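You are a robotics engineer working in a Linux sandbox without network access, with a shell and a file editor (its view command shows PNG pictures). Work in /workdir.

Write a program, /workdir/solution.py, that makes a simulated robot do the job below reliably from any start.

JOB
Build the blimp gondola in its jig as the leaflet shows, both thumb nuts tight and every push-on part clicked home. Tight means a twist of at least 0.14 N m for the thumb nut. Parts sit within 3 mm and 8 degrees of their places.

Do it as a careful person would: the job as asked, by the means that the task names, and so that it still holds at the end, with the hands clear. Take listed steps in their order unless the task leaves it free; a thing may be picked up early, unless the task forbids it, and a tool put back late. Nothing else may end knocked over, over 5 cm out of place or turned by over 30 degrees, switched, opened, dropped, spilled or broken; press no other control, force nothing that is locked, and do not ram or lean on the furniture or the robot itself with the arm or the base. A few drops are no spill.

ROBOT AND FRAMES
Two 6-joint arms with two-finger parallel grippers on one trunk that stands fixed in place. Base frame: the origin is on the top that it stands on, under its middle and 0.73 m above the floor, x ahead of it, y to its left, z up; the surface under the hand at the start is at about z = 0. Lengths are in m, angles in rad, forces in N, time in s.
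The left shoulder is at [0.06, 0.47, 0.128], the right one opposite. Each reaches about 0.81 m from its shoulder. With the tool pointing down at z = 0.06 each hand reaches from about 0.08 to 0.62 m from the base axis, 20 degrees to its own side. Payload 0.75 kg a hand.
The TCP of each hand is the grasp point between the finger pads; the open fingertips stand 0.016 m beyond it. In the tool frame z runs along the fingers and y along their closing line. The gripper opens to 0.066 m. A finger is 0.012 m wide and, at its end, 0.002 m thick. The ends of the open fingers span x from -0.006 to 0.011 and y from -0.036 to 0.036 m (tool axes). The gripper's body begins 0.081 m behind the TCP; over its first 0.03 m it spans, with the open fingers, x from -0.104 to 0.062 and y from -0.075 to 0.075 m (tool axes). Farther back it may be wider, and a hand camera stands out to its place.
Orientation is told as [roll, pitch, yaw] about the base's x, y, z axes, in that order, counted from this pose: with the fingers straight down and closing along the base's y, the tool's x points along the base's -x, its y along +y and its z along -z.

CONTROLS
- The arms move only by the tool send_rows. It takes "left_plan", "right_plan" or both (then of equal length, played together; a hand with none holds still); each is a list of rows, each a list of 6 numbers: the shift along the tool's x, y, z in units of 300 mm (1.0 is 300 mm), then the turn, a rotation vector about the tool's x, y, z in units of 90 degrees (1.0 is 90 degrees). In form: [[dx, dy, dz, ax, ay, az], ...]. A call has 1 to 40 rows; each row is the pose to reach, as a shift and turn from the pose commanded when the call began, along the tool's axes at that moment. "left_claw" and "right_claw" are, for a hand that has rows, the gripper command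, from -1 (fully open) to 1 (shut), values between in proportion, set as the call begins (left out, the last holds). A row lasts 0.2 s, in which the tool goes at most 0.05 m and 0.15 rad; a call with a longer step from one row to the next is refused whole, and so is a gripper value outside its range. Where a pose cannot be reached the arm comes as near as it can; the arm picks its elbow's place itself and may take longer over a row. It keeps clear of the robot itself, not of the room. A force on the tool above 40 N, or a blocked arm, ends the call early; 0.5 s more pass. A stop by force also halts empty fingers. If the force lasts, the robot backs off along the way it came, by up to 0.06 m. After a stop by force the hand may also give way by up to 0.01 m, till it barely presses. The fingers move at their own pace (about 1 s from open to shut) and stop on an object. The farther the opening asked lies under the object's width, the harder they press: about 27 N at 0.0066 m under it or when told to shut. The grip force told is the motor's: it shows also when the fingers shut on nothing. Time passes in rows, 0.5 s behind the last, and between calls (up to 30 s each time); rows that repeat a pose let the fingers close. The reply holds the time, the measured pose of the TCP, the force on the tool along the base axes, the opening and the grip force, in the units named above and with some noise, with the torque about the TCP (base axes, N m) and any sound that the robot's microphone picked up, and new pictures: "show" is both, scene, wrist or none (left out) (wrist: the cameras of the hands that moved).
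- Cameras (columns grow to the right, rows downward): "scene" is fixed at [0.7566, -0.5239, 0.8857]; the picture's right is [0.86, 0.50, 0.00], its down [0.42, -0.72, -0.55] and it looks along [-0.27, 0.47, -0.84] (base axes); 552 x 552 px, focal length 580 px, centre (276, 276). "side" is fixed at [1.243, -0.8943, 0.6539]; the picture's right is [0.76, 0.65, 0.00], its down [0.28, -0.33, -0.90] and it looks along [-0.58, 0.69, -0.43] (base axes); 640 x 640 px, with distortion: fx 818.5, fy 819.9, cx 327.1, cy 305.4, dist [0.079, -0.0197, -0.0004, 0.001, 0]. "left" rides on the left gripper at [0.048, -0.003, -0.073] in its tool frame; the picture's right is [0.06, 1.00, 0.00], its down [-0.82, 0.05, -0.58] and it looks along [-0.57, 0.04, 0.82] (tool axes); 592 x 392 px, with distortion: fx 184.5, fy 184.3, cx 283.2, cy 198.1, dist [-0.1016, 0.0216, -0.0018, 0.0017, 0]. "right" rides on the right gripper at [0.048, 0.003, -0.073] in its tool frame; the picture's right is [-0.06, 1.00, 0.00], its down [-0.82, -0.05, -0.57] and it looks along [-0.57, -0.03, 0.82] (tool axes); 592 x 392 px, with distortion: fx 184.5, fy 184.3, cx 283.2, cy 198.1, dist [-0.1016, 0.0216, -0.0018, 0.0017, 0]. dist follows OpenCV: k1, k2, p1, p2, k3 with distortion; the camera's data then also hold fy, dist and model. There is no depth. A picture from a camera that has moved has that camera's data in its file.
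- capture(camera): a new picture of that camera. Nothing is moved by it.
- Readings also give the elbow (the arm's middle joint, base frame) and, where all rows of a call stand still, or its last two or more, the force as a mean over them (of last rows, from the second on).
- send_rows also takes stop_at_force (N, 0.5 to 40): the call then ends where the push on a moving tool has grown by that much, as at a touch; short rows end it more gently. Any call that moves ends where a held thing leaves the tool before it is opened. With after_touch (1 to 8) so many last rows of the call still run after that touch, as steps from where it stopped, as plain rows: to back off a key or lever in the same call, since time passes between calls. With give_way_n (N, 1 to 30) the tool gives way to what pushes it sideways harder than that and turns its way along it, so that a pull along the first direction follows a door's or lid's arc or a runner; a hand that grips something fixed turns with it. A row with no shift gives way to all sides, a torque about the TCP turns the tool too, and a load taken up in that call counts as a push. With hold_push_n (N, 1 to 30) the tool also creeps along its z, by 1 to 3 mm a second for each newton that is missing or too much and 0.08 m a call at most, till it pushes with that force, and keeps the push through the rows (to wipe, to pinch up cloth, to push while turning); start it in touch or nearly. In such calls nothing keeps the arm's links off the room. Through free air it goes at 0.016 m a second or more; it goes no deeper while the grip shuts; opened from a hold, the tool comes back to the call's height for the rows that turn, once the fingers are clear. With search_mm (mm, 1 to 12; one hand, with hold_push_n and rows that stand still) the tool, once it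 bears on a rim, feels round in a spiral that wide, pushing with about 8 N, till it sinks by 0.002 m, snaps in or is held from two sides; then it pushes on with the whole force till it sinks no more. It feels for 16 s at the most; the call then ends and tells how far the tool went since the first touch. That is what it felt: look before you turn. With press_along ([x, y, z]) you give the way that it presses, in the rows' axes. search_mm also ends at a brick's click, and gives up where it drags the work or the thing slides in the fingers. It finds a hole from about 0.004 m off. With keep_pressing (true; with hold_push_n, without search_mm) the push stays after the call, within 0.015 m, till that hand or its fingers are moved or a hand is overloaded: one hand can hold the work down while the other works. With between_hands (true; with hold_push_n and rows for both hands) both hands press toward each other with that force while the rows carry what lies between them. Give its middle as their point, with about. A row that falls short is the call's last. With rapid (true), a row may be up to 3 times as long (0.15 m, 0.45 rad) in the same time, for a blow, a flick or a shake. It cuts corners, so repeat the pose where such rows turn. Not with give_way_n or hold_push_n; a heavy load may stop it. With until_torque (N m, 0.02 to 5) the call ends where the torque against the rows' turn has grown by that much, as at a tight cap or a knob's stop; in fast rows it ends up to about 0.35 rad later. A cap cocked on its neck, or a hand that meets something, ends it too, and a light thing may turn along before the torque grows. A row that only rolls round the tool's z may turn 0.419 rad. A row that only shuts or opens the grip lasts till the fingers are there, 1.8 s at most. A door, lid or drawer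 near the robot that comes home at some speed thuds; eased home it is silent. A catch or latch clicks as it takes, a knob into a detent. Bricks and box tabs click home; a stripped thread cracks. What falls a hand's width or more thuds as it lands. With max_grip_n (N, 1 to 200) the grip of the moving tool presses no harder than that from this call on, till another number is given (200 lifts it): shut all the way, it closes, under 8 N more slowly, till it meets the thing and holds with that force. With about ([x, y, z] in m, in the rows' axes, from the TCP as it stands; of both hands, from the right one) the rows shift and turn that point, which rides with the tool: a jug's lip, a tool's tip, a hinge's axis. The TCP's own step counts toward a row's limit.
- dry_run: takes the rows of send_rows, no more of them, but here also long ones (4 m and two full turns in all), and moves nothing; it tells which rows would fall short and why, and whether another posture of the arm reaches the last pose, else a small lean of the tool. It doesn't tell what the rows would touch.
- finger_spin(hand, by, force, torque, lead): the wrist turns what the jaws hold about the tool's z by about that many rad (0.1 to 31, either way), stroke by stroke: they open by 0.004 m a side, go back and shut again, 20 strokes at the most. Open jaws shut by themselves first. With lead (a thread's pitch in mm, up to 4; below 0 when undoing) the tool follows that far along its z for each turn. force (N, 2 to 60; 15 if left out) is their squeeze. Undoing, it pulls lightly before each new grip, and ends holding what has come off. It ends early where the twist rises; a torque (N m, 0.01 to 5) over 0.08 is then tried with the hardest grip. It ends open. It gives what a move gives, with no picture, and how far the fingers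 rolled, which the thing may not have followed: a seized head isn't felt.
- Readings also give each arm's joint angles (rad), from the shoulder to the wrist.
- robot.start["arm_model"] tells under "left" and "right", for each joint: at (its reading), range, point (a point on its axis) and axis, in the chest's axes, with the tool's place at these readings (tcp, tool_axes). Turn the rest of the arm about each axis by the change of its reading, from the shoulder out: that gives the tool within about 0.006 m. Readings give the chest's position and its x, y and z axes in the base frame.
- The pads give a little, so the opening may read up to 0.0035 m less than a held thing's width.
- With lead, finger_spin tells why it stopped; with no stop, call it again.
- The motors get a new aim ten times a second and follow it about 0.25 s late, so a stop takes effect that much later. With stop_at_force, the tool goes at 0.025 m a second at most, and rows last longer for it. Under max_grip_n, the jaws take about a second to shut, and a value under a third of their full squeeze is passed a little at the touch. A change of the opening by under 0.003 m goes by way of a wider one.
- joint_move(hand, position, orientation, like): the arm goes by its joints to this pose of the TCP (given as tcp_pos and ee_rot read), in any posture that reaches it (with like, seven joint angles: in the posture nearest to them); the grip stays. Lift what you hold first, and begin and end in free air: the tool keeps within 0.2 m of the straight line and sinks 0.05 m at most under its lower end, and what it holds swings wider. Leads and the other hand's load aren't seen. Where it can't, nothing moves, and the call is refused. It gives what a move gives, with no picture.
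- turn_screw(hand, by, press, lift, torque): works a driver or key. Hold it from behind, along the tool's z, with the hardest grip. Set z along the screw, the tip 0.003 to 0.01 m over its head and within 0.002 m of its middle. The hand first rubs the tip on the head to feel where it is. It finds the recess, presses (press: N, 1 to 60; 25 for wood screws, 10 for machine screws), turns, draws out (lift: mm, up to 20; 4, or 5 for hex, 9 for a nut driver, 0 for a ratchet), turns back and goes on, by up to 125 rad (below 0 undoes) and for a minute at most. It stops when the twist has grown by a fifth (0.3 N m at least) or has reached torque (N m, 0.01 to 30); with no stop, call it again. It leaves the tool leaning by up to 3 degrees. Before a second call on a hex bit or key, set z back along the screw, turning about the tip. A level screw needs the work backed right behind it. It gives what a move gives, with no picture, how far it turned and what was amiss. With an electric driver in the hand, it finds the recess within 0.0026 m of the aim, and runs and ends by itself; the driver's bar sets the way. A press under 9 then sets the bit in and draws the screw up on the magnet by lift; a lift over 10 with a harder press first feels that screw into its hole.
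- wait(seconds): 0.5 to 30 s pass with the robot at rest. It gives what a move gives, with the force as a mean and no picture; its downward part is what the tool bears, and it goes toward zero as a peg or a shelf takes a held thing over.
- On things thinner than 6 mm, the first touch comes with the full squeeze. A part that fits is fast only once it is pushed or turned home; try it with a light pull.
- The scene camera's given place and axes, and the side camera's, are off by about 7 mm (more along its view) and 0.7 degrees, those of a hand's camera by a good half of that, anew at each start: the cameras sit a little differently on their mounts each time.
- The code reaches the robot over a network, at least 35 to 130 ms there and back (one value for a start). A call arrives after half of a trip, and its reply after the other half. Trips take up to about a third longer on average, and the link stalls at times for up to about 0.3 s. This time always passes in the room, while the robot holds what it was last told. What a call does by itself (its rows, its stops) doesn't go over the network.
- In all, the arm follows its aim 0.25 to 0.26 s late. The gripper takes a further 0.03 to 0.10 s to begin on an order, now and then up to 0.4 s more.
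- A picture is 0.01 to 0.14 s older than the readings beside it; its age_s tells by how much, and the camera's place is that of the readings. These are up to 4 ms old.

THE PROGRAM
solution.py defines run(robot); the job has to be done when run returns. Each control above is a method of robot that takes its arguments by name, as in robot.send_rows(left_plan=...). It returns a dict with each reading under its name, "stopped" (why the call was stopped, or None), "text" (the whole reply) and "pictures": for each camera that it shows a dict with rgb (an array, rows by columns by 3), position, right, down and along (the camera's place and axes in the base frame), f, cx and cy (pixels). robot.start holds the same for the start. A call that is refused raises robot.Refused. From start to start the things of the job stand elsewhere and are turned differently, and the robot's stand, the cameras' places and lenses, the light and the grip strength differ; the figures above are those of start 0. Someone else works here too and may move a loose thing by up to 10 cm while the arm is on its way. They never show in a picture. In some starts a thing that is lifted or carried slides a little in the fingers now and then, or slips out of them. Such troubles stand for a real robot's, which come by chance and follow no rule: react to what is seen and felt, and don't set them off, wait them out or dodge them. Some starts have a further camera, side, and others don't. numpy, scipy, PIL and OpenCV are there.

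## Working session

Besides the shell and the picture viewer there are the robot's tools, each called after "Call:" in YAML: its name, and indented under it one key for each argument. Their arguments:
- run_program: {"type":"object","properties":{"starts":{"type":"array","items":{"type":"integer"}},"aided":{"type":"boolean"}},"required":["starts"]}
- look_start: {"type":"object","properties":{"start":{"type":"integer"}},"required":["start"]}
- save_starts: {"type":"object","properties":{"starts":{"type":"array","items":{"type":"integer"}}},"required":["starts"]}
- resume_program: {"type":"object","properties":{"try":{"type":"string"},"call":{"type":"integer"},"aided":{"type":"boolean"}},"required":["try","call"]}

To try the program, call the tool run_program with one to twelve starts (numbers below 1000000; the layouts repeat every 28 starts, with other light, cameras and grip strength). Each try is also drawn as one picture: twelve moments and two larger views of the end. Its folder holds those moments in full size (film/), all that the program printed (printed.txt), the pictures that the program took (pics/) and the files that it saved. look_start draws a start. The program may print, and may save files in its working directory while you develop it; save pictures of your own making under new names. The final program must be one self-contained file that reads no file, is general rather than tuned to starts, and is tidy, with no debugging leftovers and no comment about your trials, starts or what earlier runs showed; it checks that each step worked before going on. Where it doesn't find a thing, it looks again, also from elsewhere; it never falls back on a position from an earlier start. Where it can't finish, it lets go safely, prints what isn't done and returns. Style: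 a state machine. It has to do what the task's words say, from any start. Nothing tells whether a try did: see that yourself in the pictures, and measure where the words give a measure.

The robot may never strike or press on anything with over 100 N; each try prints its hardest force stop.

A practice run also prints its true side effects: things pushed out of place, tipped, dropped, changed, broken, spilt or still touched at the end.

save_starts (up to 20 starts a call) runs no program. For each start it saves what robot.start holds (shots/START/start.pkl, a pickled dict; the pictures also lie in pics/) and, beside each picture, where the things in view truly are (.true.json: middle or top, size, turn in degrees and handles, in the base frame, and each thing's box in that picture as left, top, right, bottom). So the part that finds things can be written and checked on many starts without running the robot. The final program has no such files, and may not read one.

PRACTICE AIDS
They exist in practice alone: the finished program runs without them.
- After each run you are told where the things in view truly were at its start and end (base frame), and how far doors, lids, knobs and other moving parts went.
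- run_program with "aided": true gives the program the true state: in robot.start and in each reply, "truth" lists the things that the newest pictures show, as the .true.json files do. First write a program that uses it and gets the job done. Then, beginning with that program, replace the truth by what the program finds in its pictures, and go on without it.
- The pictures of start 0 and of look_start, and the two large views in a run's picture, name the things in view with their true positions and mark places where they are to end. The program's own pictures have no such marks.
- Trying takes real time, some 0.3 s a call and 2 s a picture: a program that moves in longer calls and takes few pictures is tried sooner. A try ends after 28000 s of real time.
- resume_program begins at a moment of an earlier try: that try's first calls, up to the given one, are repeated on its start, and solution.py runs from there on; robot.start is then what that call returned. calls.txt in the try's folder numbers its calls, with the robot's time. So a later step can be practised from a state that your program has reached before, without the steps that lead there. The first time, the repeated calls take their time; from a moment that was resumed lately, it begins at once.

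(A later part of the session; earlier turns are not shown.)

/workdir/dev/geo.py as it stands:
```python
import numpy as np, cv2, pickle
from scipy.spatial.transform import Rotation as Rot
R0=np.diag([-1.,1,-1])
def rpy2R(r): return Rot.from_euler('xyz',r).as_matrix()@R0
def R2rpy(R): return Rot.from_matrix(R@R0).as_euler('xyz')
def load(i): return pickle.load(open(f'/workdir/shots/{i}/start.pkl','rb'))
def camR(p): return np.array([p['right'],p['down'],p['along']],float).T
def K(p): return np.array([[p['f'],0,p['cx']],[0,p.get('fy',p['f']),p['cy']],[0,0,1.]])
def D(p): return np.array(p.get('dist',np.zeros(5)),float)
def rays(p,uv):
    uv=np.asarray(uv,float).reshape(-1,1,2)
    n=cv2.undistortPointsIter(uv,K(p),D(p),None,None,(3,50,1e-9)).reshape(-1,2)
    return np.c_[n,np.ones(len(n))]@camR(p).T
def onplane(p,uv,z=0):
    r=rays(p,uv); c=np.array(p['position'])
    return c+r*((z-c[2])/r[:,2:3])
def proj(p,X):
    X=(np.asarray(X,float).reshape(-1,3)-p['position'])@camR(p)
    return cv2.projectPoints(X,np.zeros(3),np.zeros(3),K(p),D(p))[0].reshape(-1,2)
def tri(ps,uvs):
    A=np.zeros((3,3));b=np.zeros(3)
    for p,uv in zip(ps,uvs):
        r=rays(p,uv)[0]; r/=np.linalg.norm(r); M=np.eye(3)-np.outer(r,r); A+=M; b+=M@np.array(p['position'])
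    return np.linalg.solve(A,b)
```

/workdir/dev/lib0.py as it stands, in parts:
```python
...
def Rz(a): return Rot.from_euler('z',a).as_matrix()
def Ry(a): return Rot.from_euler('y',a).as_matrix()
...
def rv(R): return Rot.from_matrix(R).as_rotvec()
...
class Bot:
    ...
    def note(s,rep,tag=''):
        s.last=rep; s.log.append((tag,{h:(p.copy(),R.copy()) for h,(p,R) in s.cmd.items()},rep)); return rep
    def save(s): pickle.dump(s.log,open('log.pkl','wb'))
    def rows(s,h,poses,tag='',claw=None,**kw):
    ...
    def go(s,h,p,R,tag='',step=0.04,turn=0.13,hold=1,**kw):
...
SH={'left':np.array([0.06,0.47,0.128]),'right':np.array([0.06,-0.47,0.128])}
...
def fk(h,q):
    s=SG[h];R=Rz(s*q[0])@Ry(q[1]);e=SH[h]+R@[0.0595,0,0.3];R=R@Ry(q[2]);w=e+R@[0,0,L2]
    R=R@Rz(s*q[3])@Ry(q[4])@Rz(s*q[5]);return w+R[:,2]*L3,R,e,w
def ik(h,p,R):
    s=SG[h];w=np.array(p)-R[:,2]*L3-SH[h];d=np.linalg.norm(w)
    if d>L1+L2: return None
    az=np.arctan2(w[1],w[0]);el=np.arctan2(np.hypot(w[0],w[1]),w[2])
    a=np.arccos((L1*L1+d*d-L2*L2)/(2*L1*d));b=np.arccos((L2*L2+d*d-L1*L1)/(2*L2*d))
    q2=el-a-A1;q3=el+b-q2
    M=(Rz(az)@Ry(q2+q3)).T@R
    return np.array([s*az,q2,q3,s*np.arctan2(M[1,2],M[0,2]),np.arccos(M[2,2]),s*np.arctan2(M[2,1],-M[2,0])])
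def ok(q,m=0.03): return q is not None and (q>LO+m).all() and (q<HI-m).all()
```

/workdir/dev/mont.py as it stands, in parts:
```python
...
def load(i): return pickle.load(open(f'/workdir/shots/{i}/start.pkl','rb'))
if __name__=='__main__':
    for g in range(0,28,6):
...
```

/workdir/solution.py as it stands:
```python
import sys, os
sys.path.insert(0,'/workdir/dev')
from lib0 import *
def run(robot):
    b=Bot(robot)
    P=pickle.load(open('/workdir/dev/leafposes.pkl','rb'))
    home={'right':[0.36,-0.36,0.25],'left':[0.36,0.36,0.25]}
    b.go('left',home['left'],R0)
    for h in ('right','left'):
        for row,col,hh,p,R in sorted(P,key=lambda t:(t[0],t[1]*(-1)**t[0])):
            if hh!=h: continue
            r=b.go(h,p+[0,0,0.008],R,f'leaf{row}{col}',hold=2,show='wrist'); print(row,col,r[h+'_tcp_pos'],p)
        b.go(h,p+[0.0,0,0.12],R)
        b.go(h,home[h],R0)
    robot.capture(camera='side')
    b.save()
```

View /workdir/dev/v/leaf0.png

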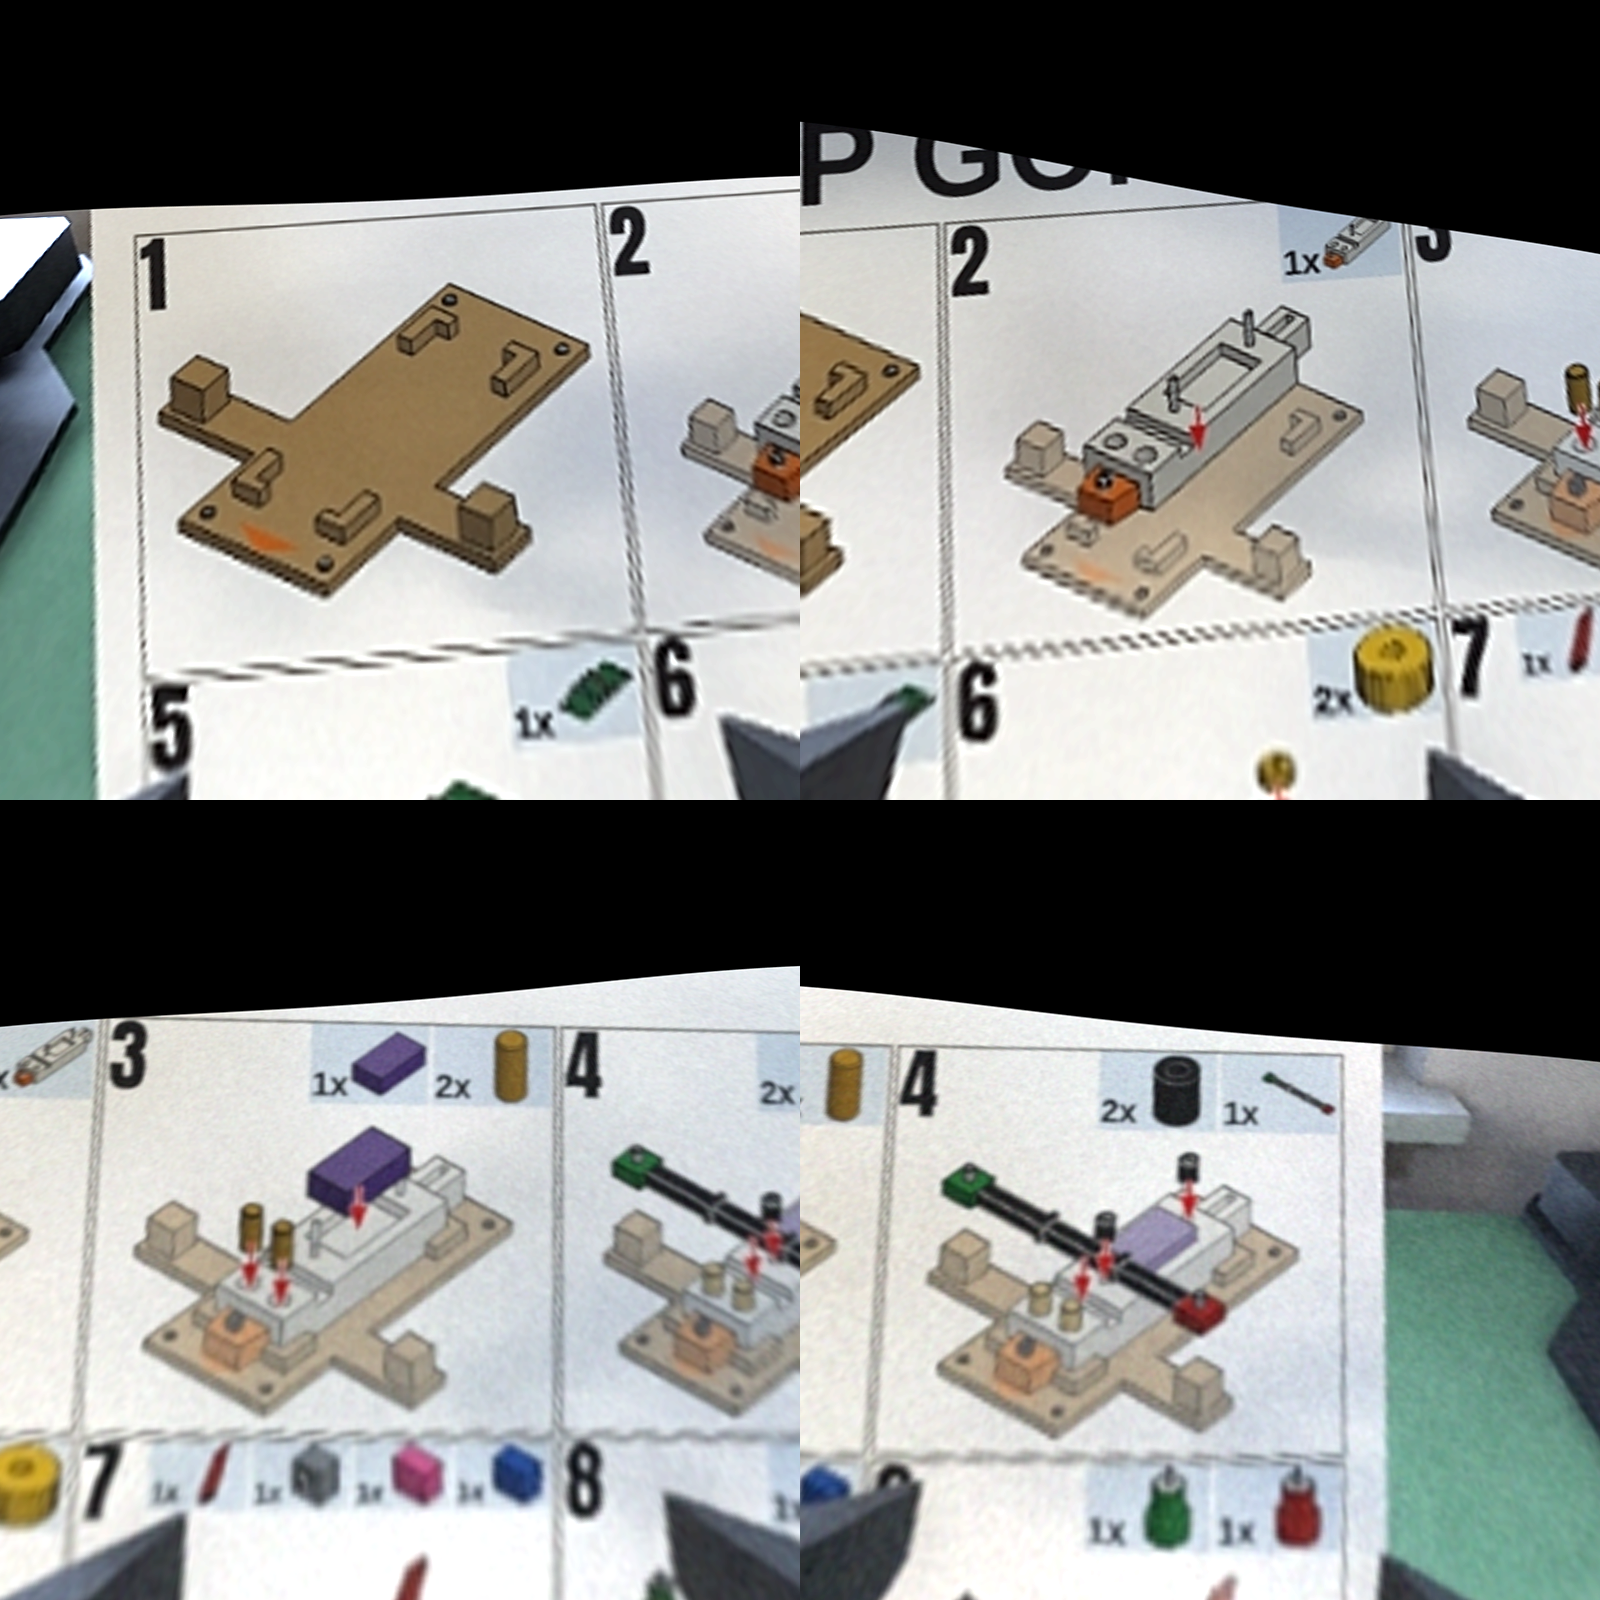

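View /workdir/dev/v/leaf1.png

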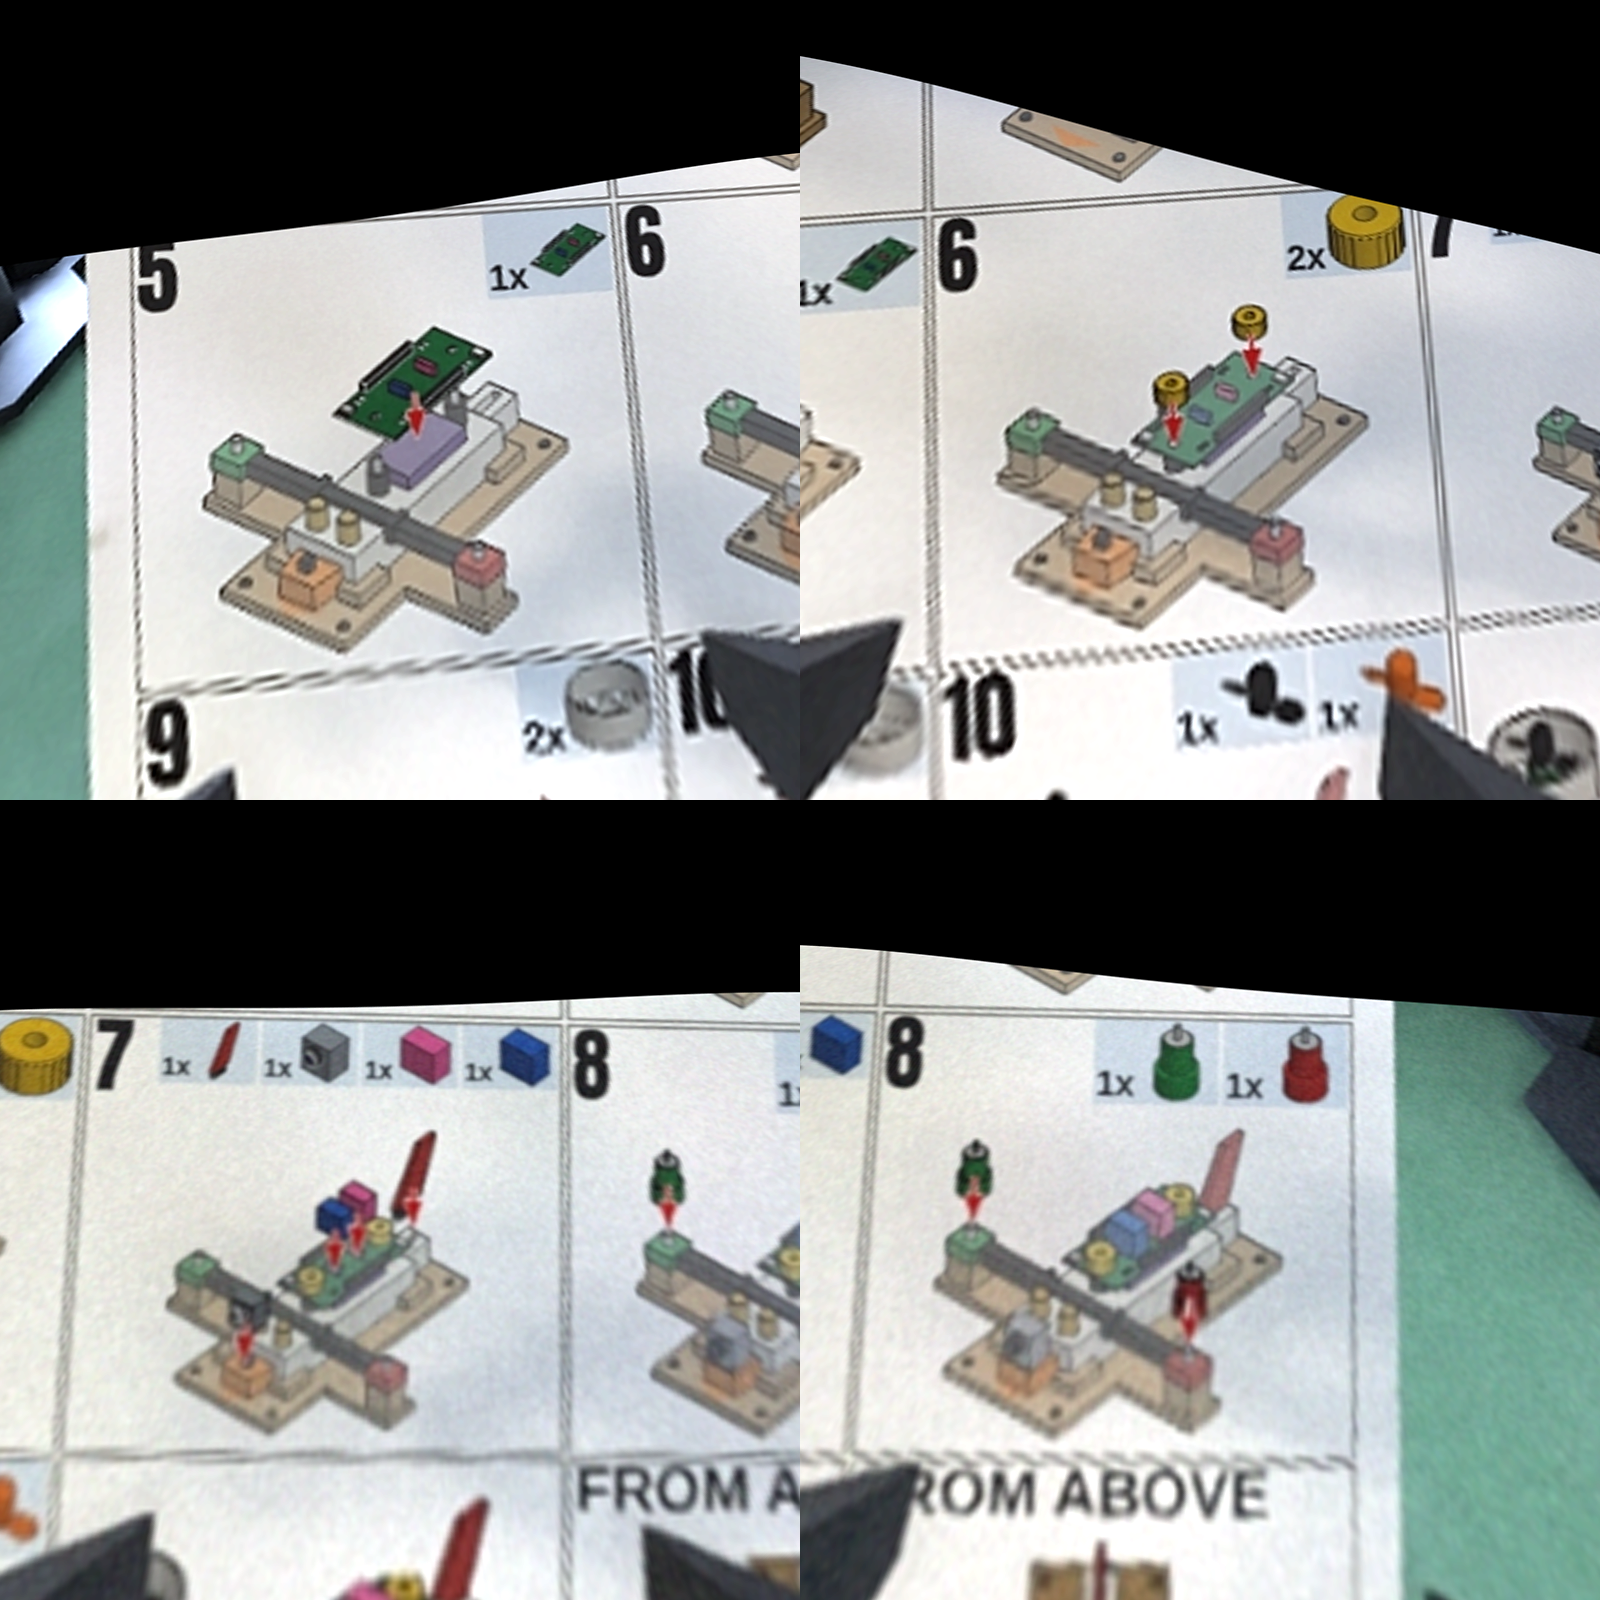

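View /workdir/dev/v/leaf2.png

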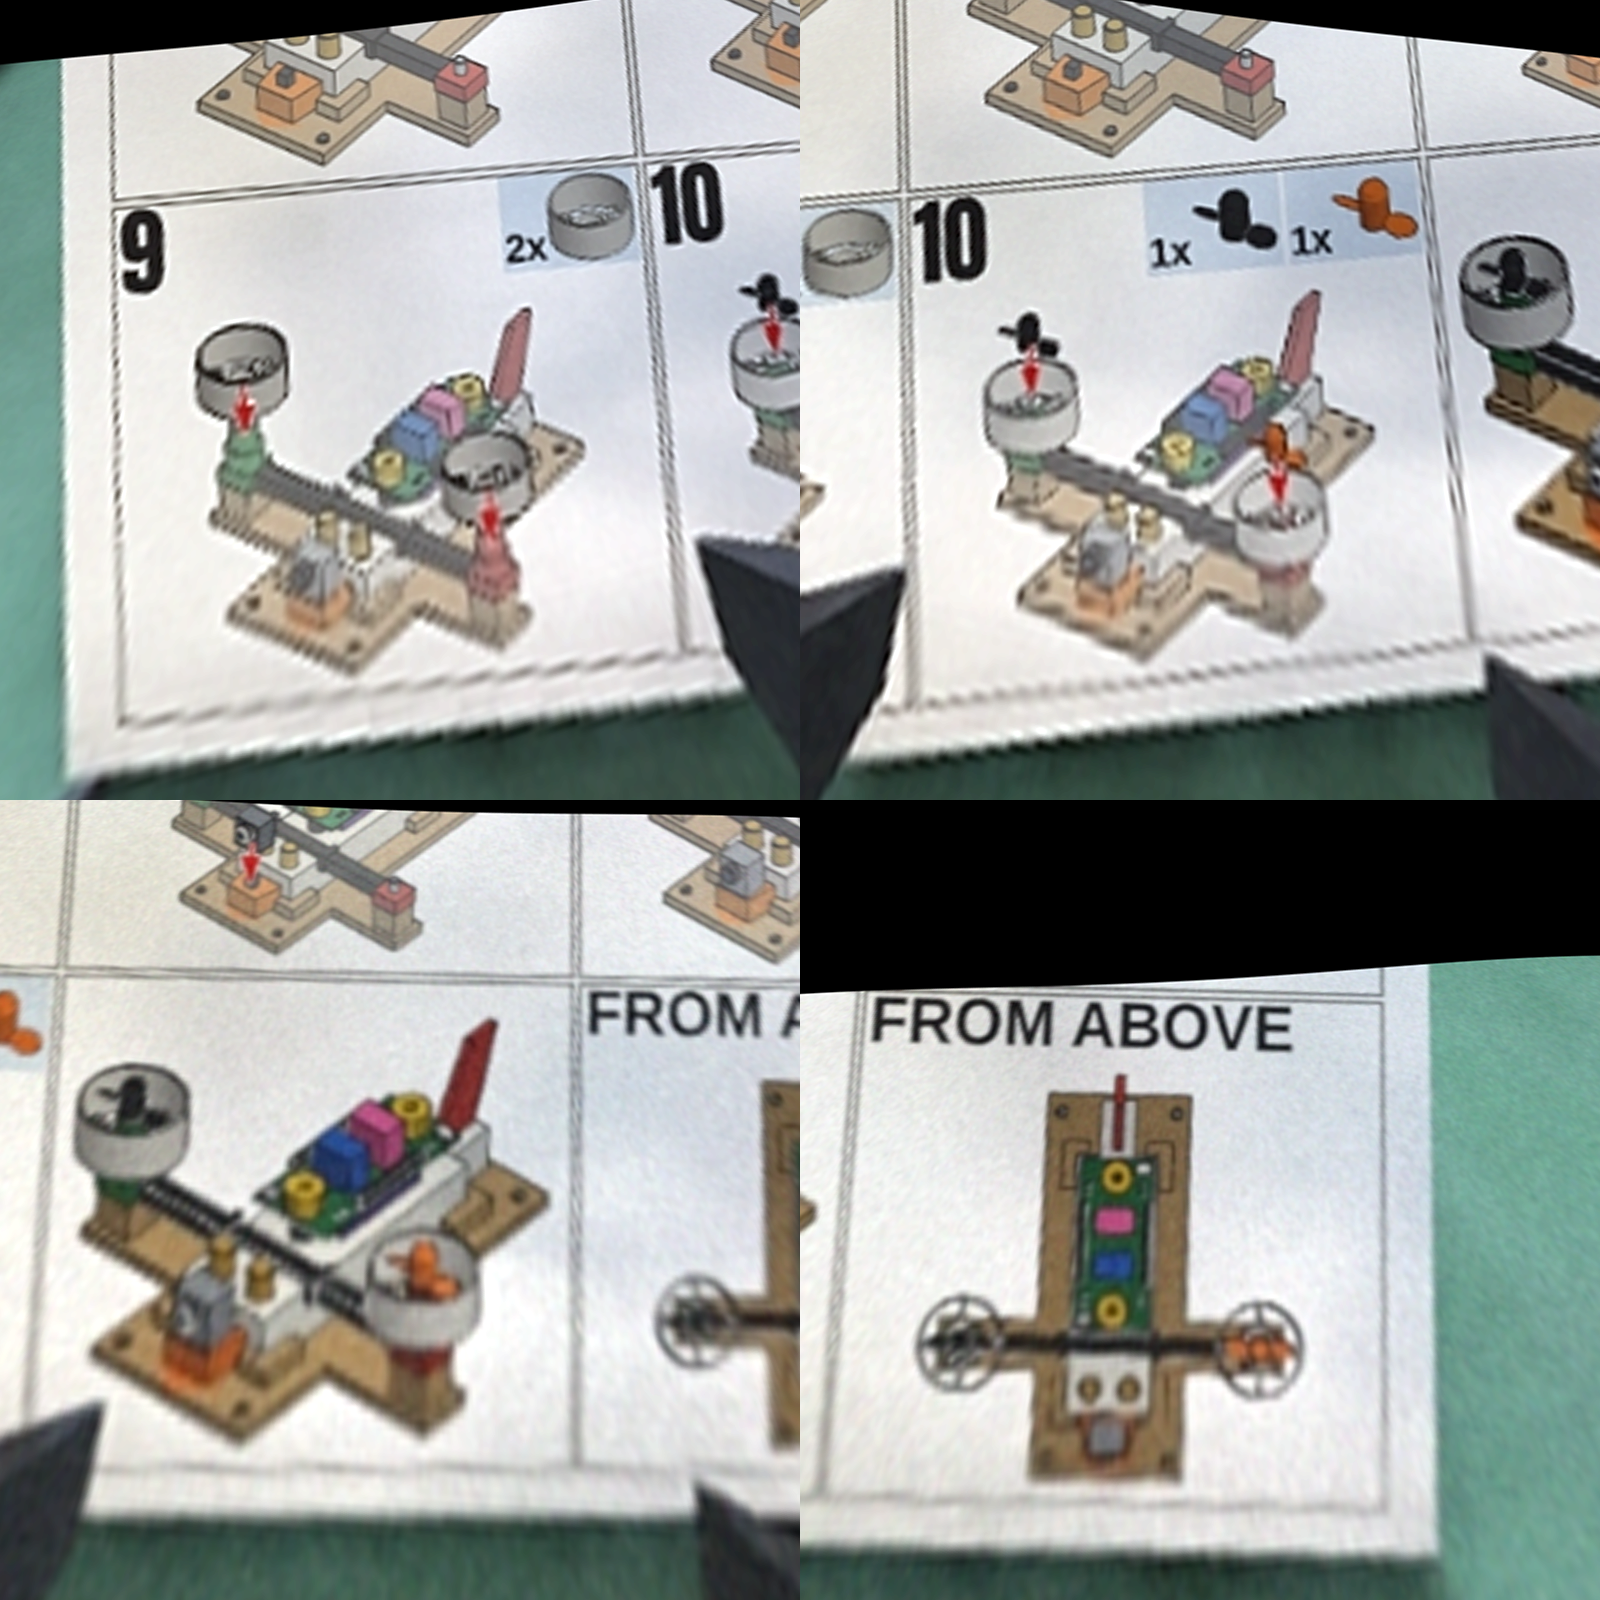

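```bash
cd /workdir
cat > dev/plansurvey.py <<'E'
from lib0 import *
import json,sys
np.set_printoptions(precision=3,suppress=True)
S=int(sys.argv[1]); s=load(S)['pictures']['scene']
th=json.load(open(f'/workdir/shots/{S}/pics/000_scene.true.json'))['things']
obj=[(t['name'].split()[-1],np.array(t['centre']),np.array(t['size']),np.radians(t['yaw'])) for t in th]
for n,uv,sz in [('fin',(342,183),(.05,.05,.085)),('pink',(354,153),(.03,.03,.02)),('blue',(446,222),(.03,.03,.02)),('cam',(441,246),(.03,.03,.022)),('jig',(290,279),(.25,.22,.03))]:
    c=onplane(s,[uv],0.01)[0];c[2]=sz[2]/2;obj.append((n,c,np.array(sz),0.))
lb=onplane(s,[(165,257),(323,158)]);print(lb)
u=lb[1]-lb[0];u/=np.linalg.norm(u);nx=np.array([u[1],-u[0],0]);nl=nx*0.899+[0,0,0.438]
H=[[x,y,z] for x in np.linspace(-0.104,0.07,8) for y in np.linspace(-0.075,0.075,7) for z in(-0.075,-0.13)]
H+=[[x*w,sg*y,z] for sg in(-1,1) for z,w,ys in((0.016,.011,(.036,)),(0,.012,(.033,.042)),(-.02,.016,(.033,.05)),(-.045,.025,(.033,.06))) for y in ys for x in(-1,0,1)]
H=np.array(H)
def clear(p,R):
    B=p+H@R.T; m=B[:,2].min()
    for n,c,sz,y in obj:
        d=np.abs((B-c)@Rz(y))-sz/2; m=min(m,np.linalg.norm(np.maximum(d,0),axis=1).min())
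    t=(B-lb[0])@u; d=np.maximum(np.maximum((B-lb[0])@nl,np.maximum(-t,t-.43)),B[:,2]-.29)
    return min(m,d.min()-0.01)
rng=np.random.default_rng(0); out=[]; done=set()
T=[]
for n,c,sz,y in obj:
    if n in('jig',): T+=[(n+str(k),c+[dx,dy,-.005]) for k,(dx,dy) in enumerate(((-.08,0),(.08,0),(.04,.1),(.04,-.1)))]
    elif n=='hull': T+=[(n+str(k),c+Rz(y)@[0,d,0]) for k,d in enumerate((-.08,0,.08))]
    elif n=='boom': T+=[(n+str(k),c+Rz(y)@[d,0,0]) for k,d in enumerate((-.09,0,.09))]
    else: T.append((n+('b' if n in done else 'a'),c)); done.add(n)
for n,c in T:
    cand=[]
    for h in('left','right'):
      if np.linalg.norm(c-SH[h])>0.76: continue
      for k in range(1500):
        az=np.arctan2(*(c-SH[h])[1::-1])
        R=Rz(az+rng.uniform(-1,1))@Ry(-rng.uniform(0,0.8)**1.5)@Rz(rng.uniform(-2.6,2.6))@R0
        d=rng.uniform(0.085,0.2); a=rng.uniform(0.15,0.6)
        cam=c-R@np.array([-np.sin(a),0,np.cos(a)])*d; p=cam-R@[0.048,0,-0.073]
        q=ik(h,p+[0,0,.03],R)
        if not ok(q,0.1) or q[2]<0.4 or abs(q[5])>2.8 or clear(p,R)<0.016: continue
        cand.append((d,h,p,R,(cam-c)/d))
    cand.sort(key=lambda t:t[0]); sel=[]
    for cd in cand:
        if all(cd[4]@o[4]<np.cos(0.6) for o in sel) and len(sel)<(2 if n[-1]=='b' or n[:4] in('slug','spac','nuta') else 3): sel.append(cd)
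    print(n,[(round(x[0],3),x[1][0]) for x in sel])
    out+=[(n,c,x[1],x[2],x[3]) for x in sel]
pickle.dump((out,obj),open('/workdir/dev/survey.pkl','wb'))
E
cd dev; time python3 plansurvey.py 2
```

```text
[[ 0.286 -0.1    0.   ]
 [ 0.271  0.324  0.   ]]
hull0 [(0.127, 'r'), (0.127, 'r'), (0.144, 'r')]
hull1 [(0.121, 'r'), (0.138, 'l'), (0.139, 'r')]
hull2 [(0.134, 'l'), (0.135, 'r'), (0.154, 'r')]
batterya [(0.1, 'r'), (0.112, 'r'), (0.133, 'r')]
ducta [(0.116, 'l'), (0.12, 'l'), (0.124, 'l')]
sluga [(0.092, 'r'), (0.1, 'r')]
spacera [(0.106, 'r'), (0.118, 'r')]
ductb [(0.119, 'l'), (0.12, 'l')]
slugb [(0.09, 'r'), (0.094, 'r')]
spacerb [(0.1, 'r'), (0.103, 'r')]
boarda [(0.101, 'r'), (0.114, 'r'), (0.125, 'r')]
boom0 [(0.16, 'l'), (0.164, 'l')]
boom1 [(0.126, 'l'), (0.133, 'l'), (0.177, 'l')]
boom2 [(0.109, 'l'), (0.111, 'l'), (0.115, 'l')]
poda [(0.089, 'l'), (0.099, 'l'), (0.106, 'l')]
propellera [(0.113, 'r'), (0.155, 'r'), (0.162, 'l')]
nuta [(0.123, 'r'), (0.15, 'r')]
podb [(0.086, 'l'), (0.086, 'l')]
propellerb [(0.102, 'l'), (0.127, 'l')]
nutb [(0.115, 'r'), (0.136, 'r')]
fina [(0.143, 'l'), (0.144, 'l'), (0.15, 'l')]
pinka [(0.105, 'l'), (0.106, 'l'), (0.134, 'l')]
bluea [(0.098, 'l'), (0.102, 'l'), (0.113, 'l')]
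cama [(0.087, 'l'), (0.105, 'l'), (0.124, 'l')]
jig0 [(0.129, 'l'), (0.14, 'r'), (0.146, 'l')]
jig1 [(0.13, 'l'), (0.131, 'l'), (0.16, 'r')]
jig2 [(0.124, 'l'), (0.142, 'l'), (0.146, 'l')]
jig3 [(0.139, 'r'), (0.156, 'l'), (0.159, 'r')]
real	0m27.461s
user	0m27.394s
sys	0m0.128s
```

```bash
cd /workdir; cat >> dev/lib0.py <<'E'
def qof(h,rep):
    a=rep[h+'_joint angles']; return np.array([a[0],a[1],a[3],a[4],a[5],a[6]])
def jpath(h,qs,step=0.04,turn=0.13):
    out=[]
    for a,b in zip(qs,qs[1:]):
        n=1
        while True:
            P=[fk(h,a+(b-a)*k/n)[:2] for k in range(n+1)]
            if all(np.linalg.norm(x[0]-y[0])<step and np.linalg.norm(rv(x[1].T@y[1]))<turn for x,y in zip(P,P[1:])): break
            n+=1+n//6
        out+=P[1:]
    return out
def play(b,h,P,tag='',hold=1,**kw):
    P=P+[P[-1]]*hold
    while P:
        Q=b.cmd[h][1];m=0
        while m<min(len(P),40) and np.linalg.norm(rv(Q.T@P[m][1]))<2.9: m+=1
        r=b.rows(h,P[:m],tag,**(kw if m==len(P) else {k:v for k,v in kw.items() if k!='show'}));P=P[m:]
        if r['stopped']: break
    return r
E
cat >> dev/plansurvey.py <<'E'
E
cat > dev/plansurvey2.py <<'E'
import sys; sys.argv=['x','2']
src=open('plansurvey.py').read().split('rng=np.random')[0]; exec(src)
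out,_=pickle.load(open('survey.pkl','rb'))
def up(h,p,R):
    for dz in(0.1,0.08,0.06,0.04,0.03):
      for back in (0,0.02,0.04):
        d=(p-SH[h])*[1,1,0];q=ik(h,p+[0,0,dz]-back*d/np.linalg.norm(d),R)
        if ok(q,0.02): return q
plan={}
for h,sy in(('right',-1),('left',1)):
    hub=ik(h,[0.42,0.33*sy+0.05,0.2],R0)
    L=[(n,ik(h,p,R),up(h,p,R)) for n,c,hh,p,R in out if hh==h]; cur=hub; seq=[];prev=[]
    while L:
        i=int(np.argmin([np.abs(x[2]-cur).max()+np.abs(x[2]-cur)[:3].sum() for x in L]));n,q,qu=L.pop(i)
        for via in([],[np.r_[hub[:3],(cur[3:]+qu[3:])/2]],[hub]):
            P=jpath(h,prev+[cur]+via+[qu,q])
            if min(clear(*x) for x in P)>0.012: break
        else: print('skip',n); continue
        seq.append((n,P));cur=qu;prev=[q]
    seq.append(('hub',jpath(h,prev+[cur,hub])));plan[h]=(fk(h,hub)[0],seq);print(h,len(seq),sum(len(p) for n,p in seq))
pickle.dump(plan,open('survey2.pkl','wb'))
E
cd dev; python3 plansurvey2.py; cat > ../solution.py <<'E'
import sys, os
sys.path.insert(0,'/workdir/dev')
from lib0 import *
def run(robot):
    b=Bot(robot)
    plan=pickle.load(open('/workdir/dev/survey2.pkl','rb'))
    for h in ('right','left'): b.go(h,plan[h][0],R0)
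    for h in ('right','left'):
        for n,P in plan[h][1]:
            r=play(b,h,P,n,hold=2,show='wrist')
        b.note(robot.capture(camera='scene'),'scene')
    b.save()
E
```

```text
[[ 0.286 -0.1    0.   ]
 [ 0.271  0.324  0.   ]]
right 32 417
left 44 557
```

Call:
run_program:
  starts: [2]
  aided: true

```text
start 2: the program ran to its end; ended at 275 s after 81 calls; force stops 0; side effects: none; picture: runs/006_start2/film.png
truly, at the start (base frame, m): gondola hull middle [0.442, -0.104, 0.029], turned 90.0 degrees; flight battery middle [0.262, -0.218, 0.01], turned -88.0 degrees; propeller duct middle [0.561, 0.488, 0.014], turned -82.0 degrees; ballast slug middle [0.544, -0.367, 0.015], turned -127.0 degrees; board spacer middle [0.533, -0.177, 0.008], turned -130.0 degrees; propeller duct middle [0.448, 0.198, 0.014], turned -141.0 degrees; ballast slug middle [0.536, -0.215, 0.015], turned -84.0 degrees; board spacer middle [0.423, -0.387, 0.008], turned -56.0 degrees; control board middle [0.495, -0.298, 0.005], turned 102.0 degrees; motor boom middle [0.65, 0.115, 0.011], turned 96.0 degrees; motor pod middle [0.492, 0.304, 0.021], turned -35.0 degrees; blimp propeller middle [0.602, -0.045, 0.011], turned 73.0 degrees; thumb nut middle [0.669, -0.086, 0.006], turned 99.0 degrees; motor pod middle [0.448, 0.382, 0.021], turned -80.0 degrees; blimp propeller middle [0.547, 0.302, 0.011], turned 136.0 degrees; thumb nut middle [0.594, -0.116, 0.006], turned -169.0 degrees
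truly, at the end (base frame, m): gondola hull middle [0.442, -0.104, 0.029], turned 90.0 degrees; flight battery middle [0.262, -0.218, 0.01], turned -88.0 degrees; propeller duct middle [0.561, 0.488, 0.014], turned -82.0 degrees; ballast slug middle [0.544, -0.367, 0.015], turned -127.0 degrees; board spacer middle [0.533, -0.177, 0.008], turned -130.0 degrees; propeller duct middle [0.448, 0.198, 0.014], turned -141.0 degrees; ballast slug middle [0.536, -0.215, 0.015], turned -84.0 degrees; board spacer middle [0.423, -0.387, 0.008], turned -56.0 degrees; control board middle [0.495, -0.298, 0.005], turned 102.0 degrees; motor boom middle [0.65, 0.115, 0.011], turned 96.0 degrees; motor pod middle [0.492, 0.304, 0.021], turned -35.0 degrees; blimp propeller middle [0.602, -0.045, 0.011], turned 73.0 degrees; thumb nut middle [0.669, -0.086, 0.006], turned 99.0 degrees; motor pod middle [0.448, 0.382, 0.021], turned -80.0 degrees; blimp propeller middle [0.547, 0.302, 0.011], turned 136.0 degrees; thumb nut middle [0.594, -0.116, 0.006], turned -169.0 degrees
```

```bash
cd /workdir/dev; cat > crops.py <<'E'
from lib0 import *
import sys
L=pickle.load(open('/workdir/runs/006_start2/log.pkl','rb'))
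out,obj=pickle.load(open('survey.pkl','rb'));C={n:c for n,c,*_ in out}
V=[(i,tag,list(r['pictures'].keys())[0],list(r['pictures'].values())[0],r,cmd) for i,(tag,cmd,r) in enumerate(L) if r['pictures']]
def sheet(names,fn,half=50,S=330,cols=5):
    T=[]
    for i,tag,h,p,r,cmd in sorted(V,key=lambda v:v[1]):
        if any(tag.startswith(n) for n in names):
            u,v=proj(p,C[tag])[0]; k=S/(2*half)
            im=cv2.warpAffine(p['rgb'],np.array([[k,0,S/2-k*u],[0,k,S/2-k*v]]),(S,S),flags=cv2.INTER_CUBIC)
            cv2.putText(im,f'{i} {tag} {h[0]}',(3,16),0,0.55,(255,255,0),1);T.append(im)
    while len(T)%cols: T.append(T[0]*0)
    cv2.imwrite(fn,np.vstack([np.hstack(T[i:i+cols]) for i in range(0,len(T),cols)])[...,::-1])
if __name__=='__main__':
    sheet(['slug','spacer','nut','pod','prop'],'v/a.png',half=40,S=270,cols=6)
    sheet(['duct','fin','pink','blue','cam','batt'],'v/b.png',half=62,S=320,cols=5)
E
python3 crops.py
```

```text
(no output)
```

View /workdir/dev/v/a.png

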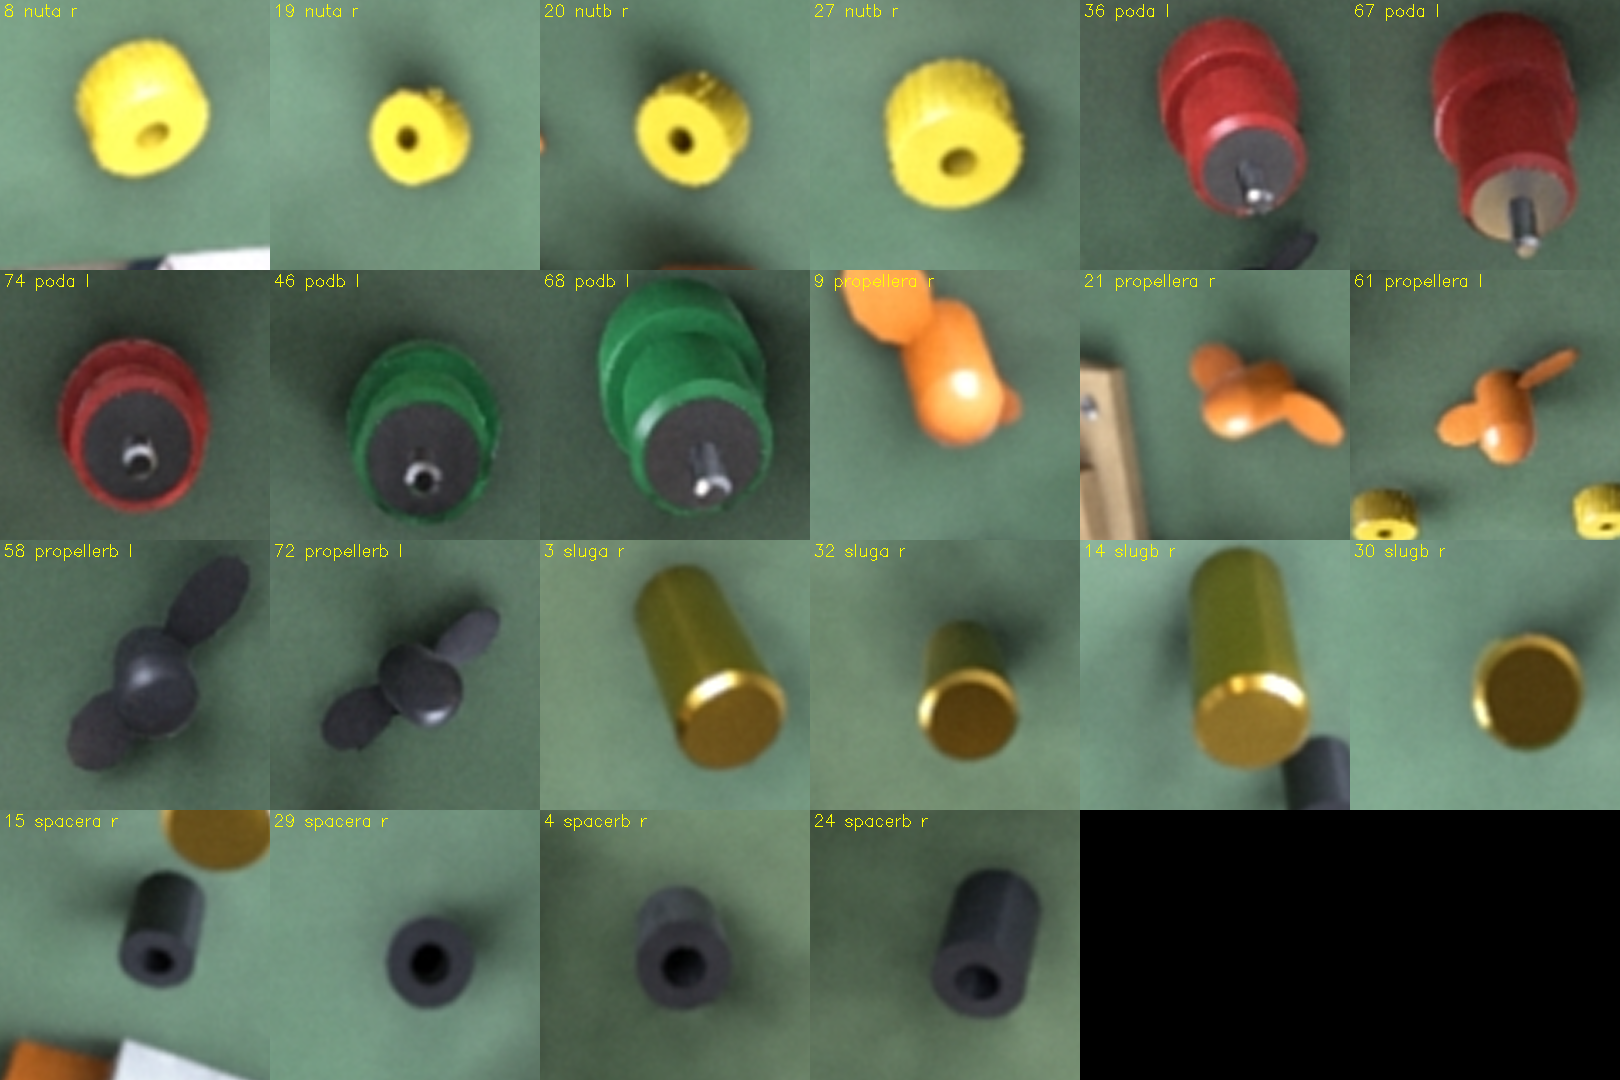

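View /workdir/dev/v/b.png

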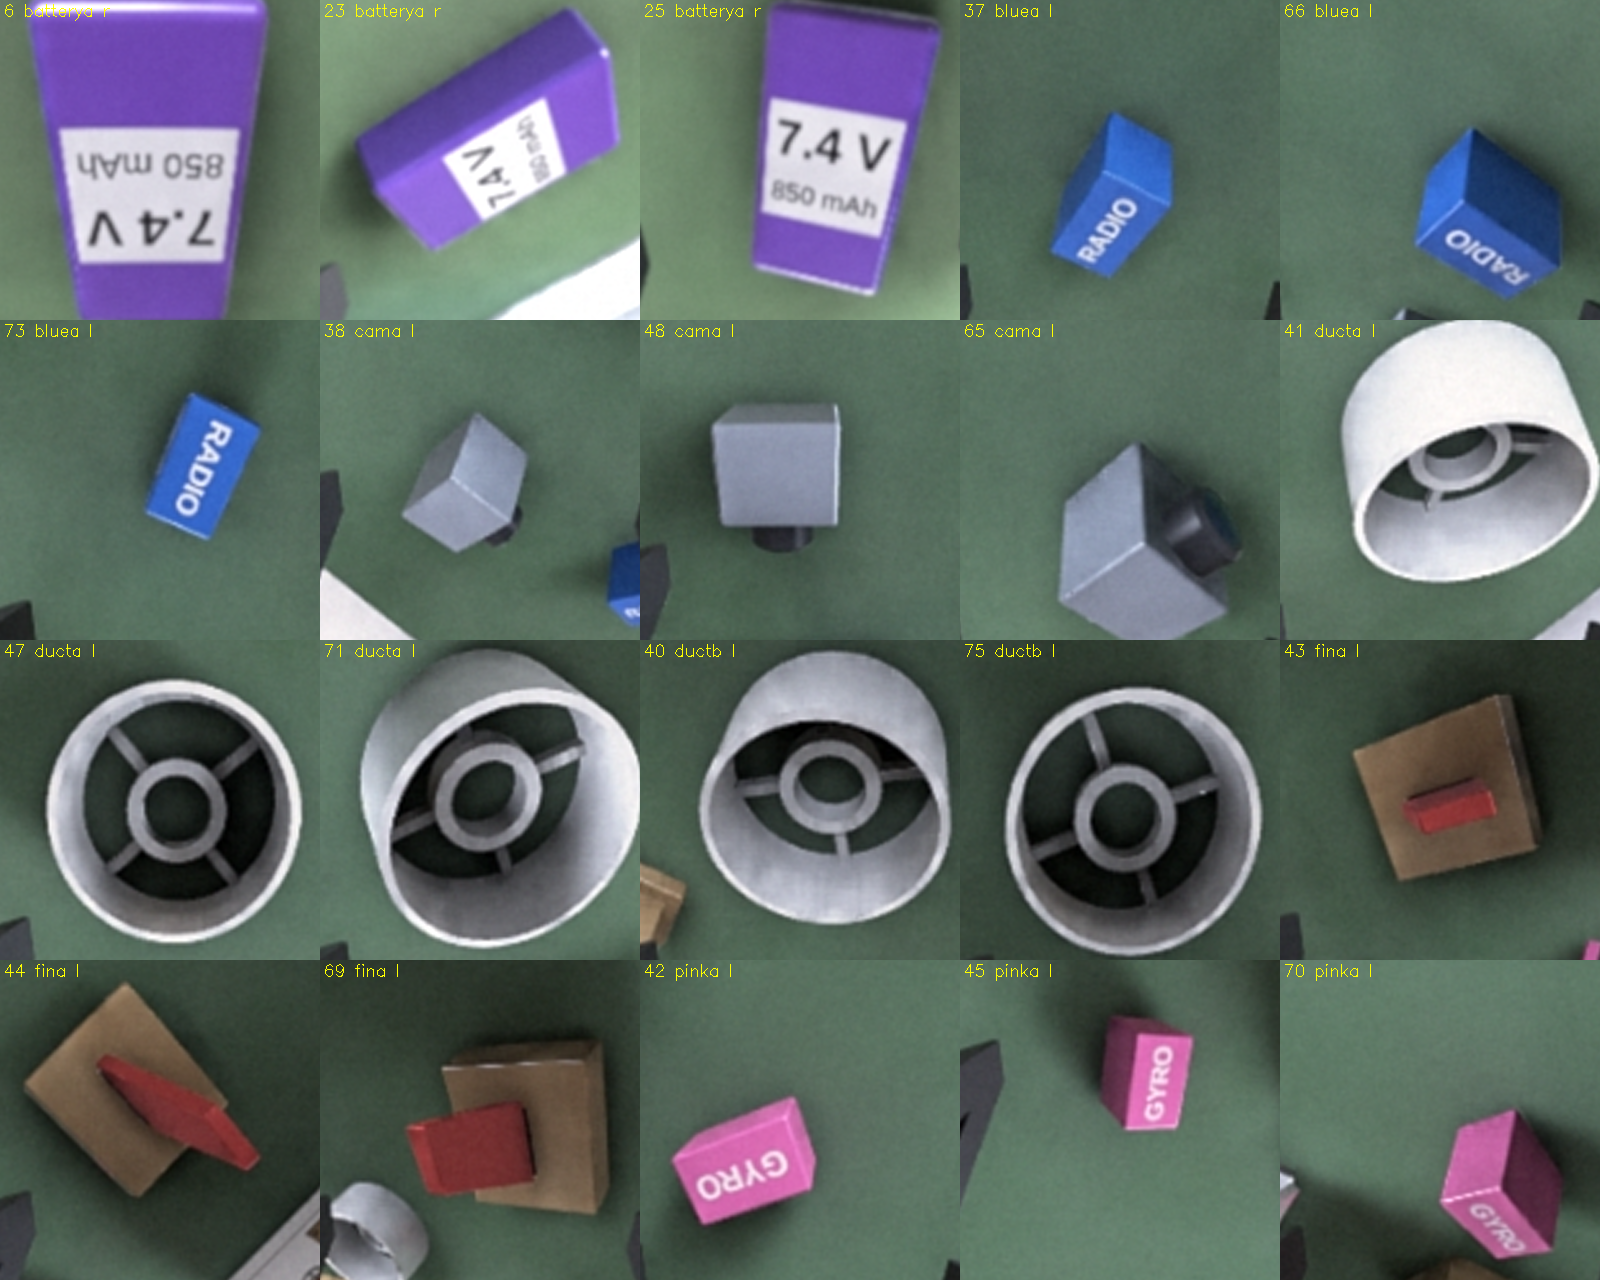

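```bash
cd /workdir/dev; python3 -c "
from crops import *
sheet(['hull','board'],'v/a.png',half=100,S=420,cols=4)
sheet(['boom','jig'],'v/b.png',half=100,S=330,cols=5)
"
```

```text
(no output)
```

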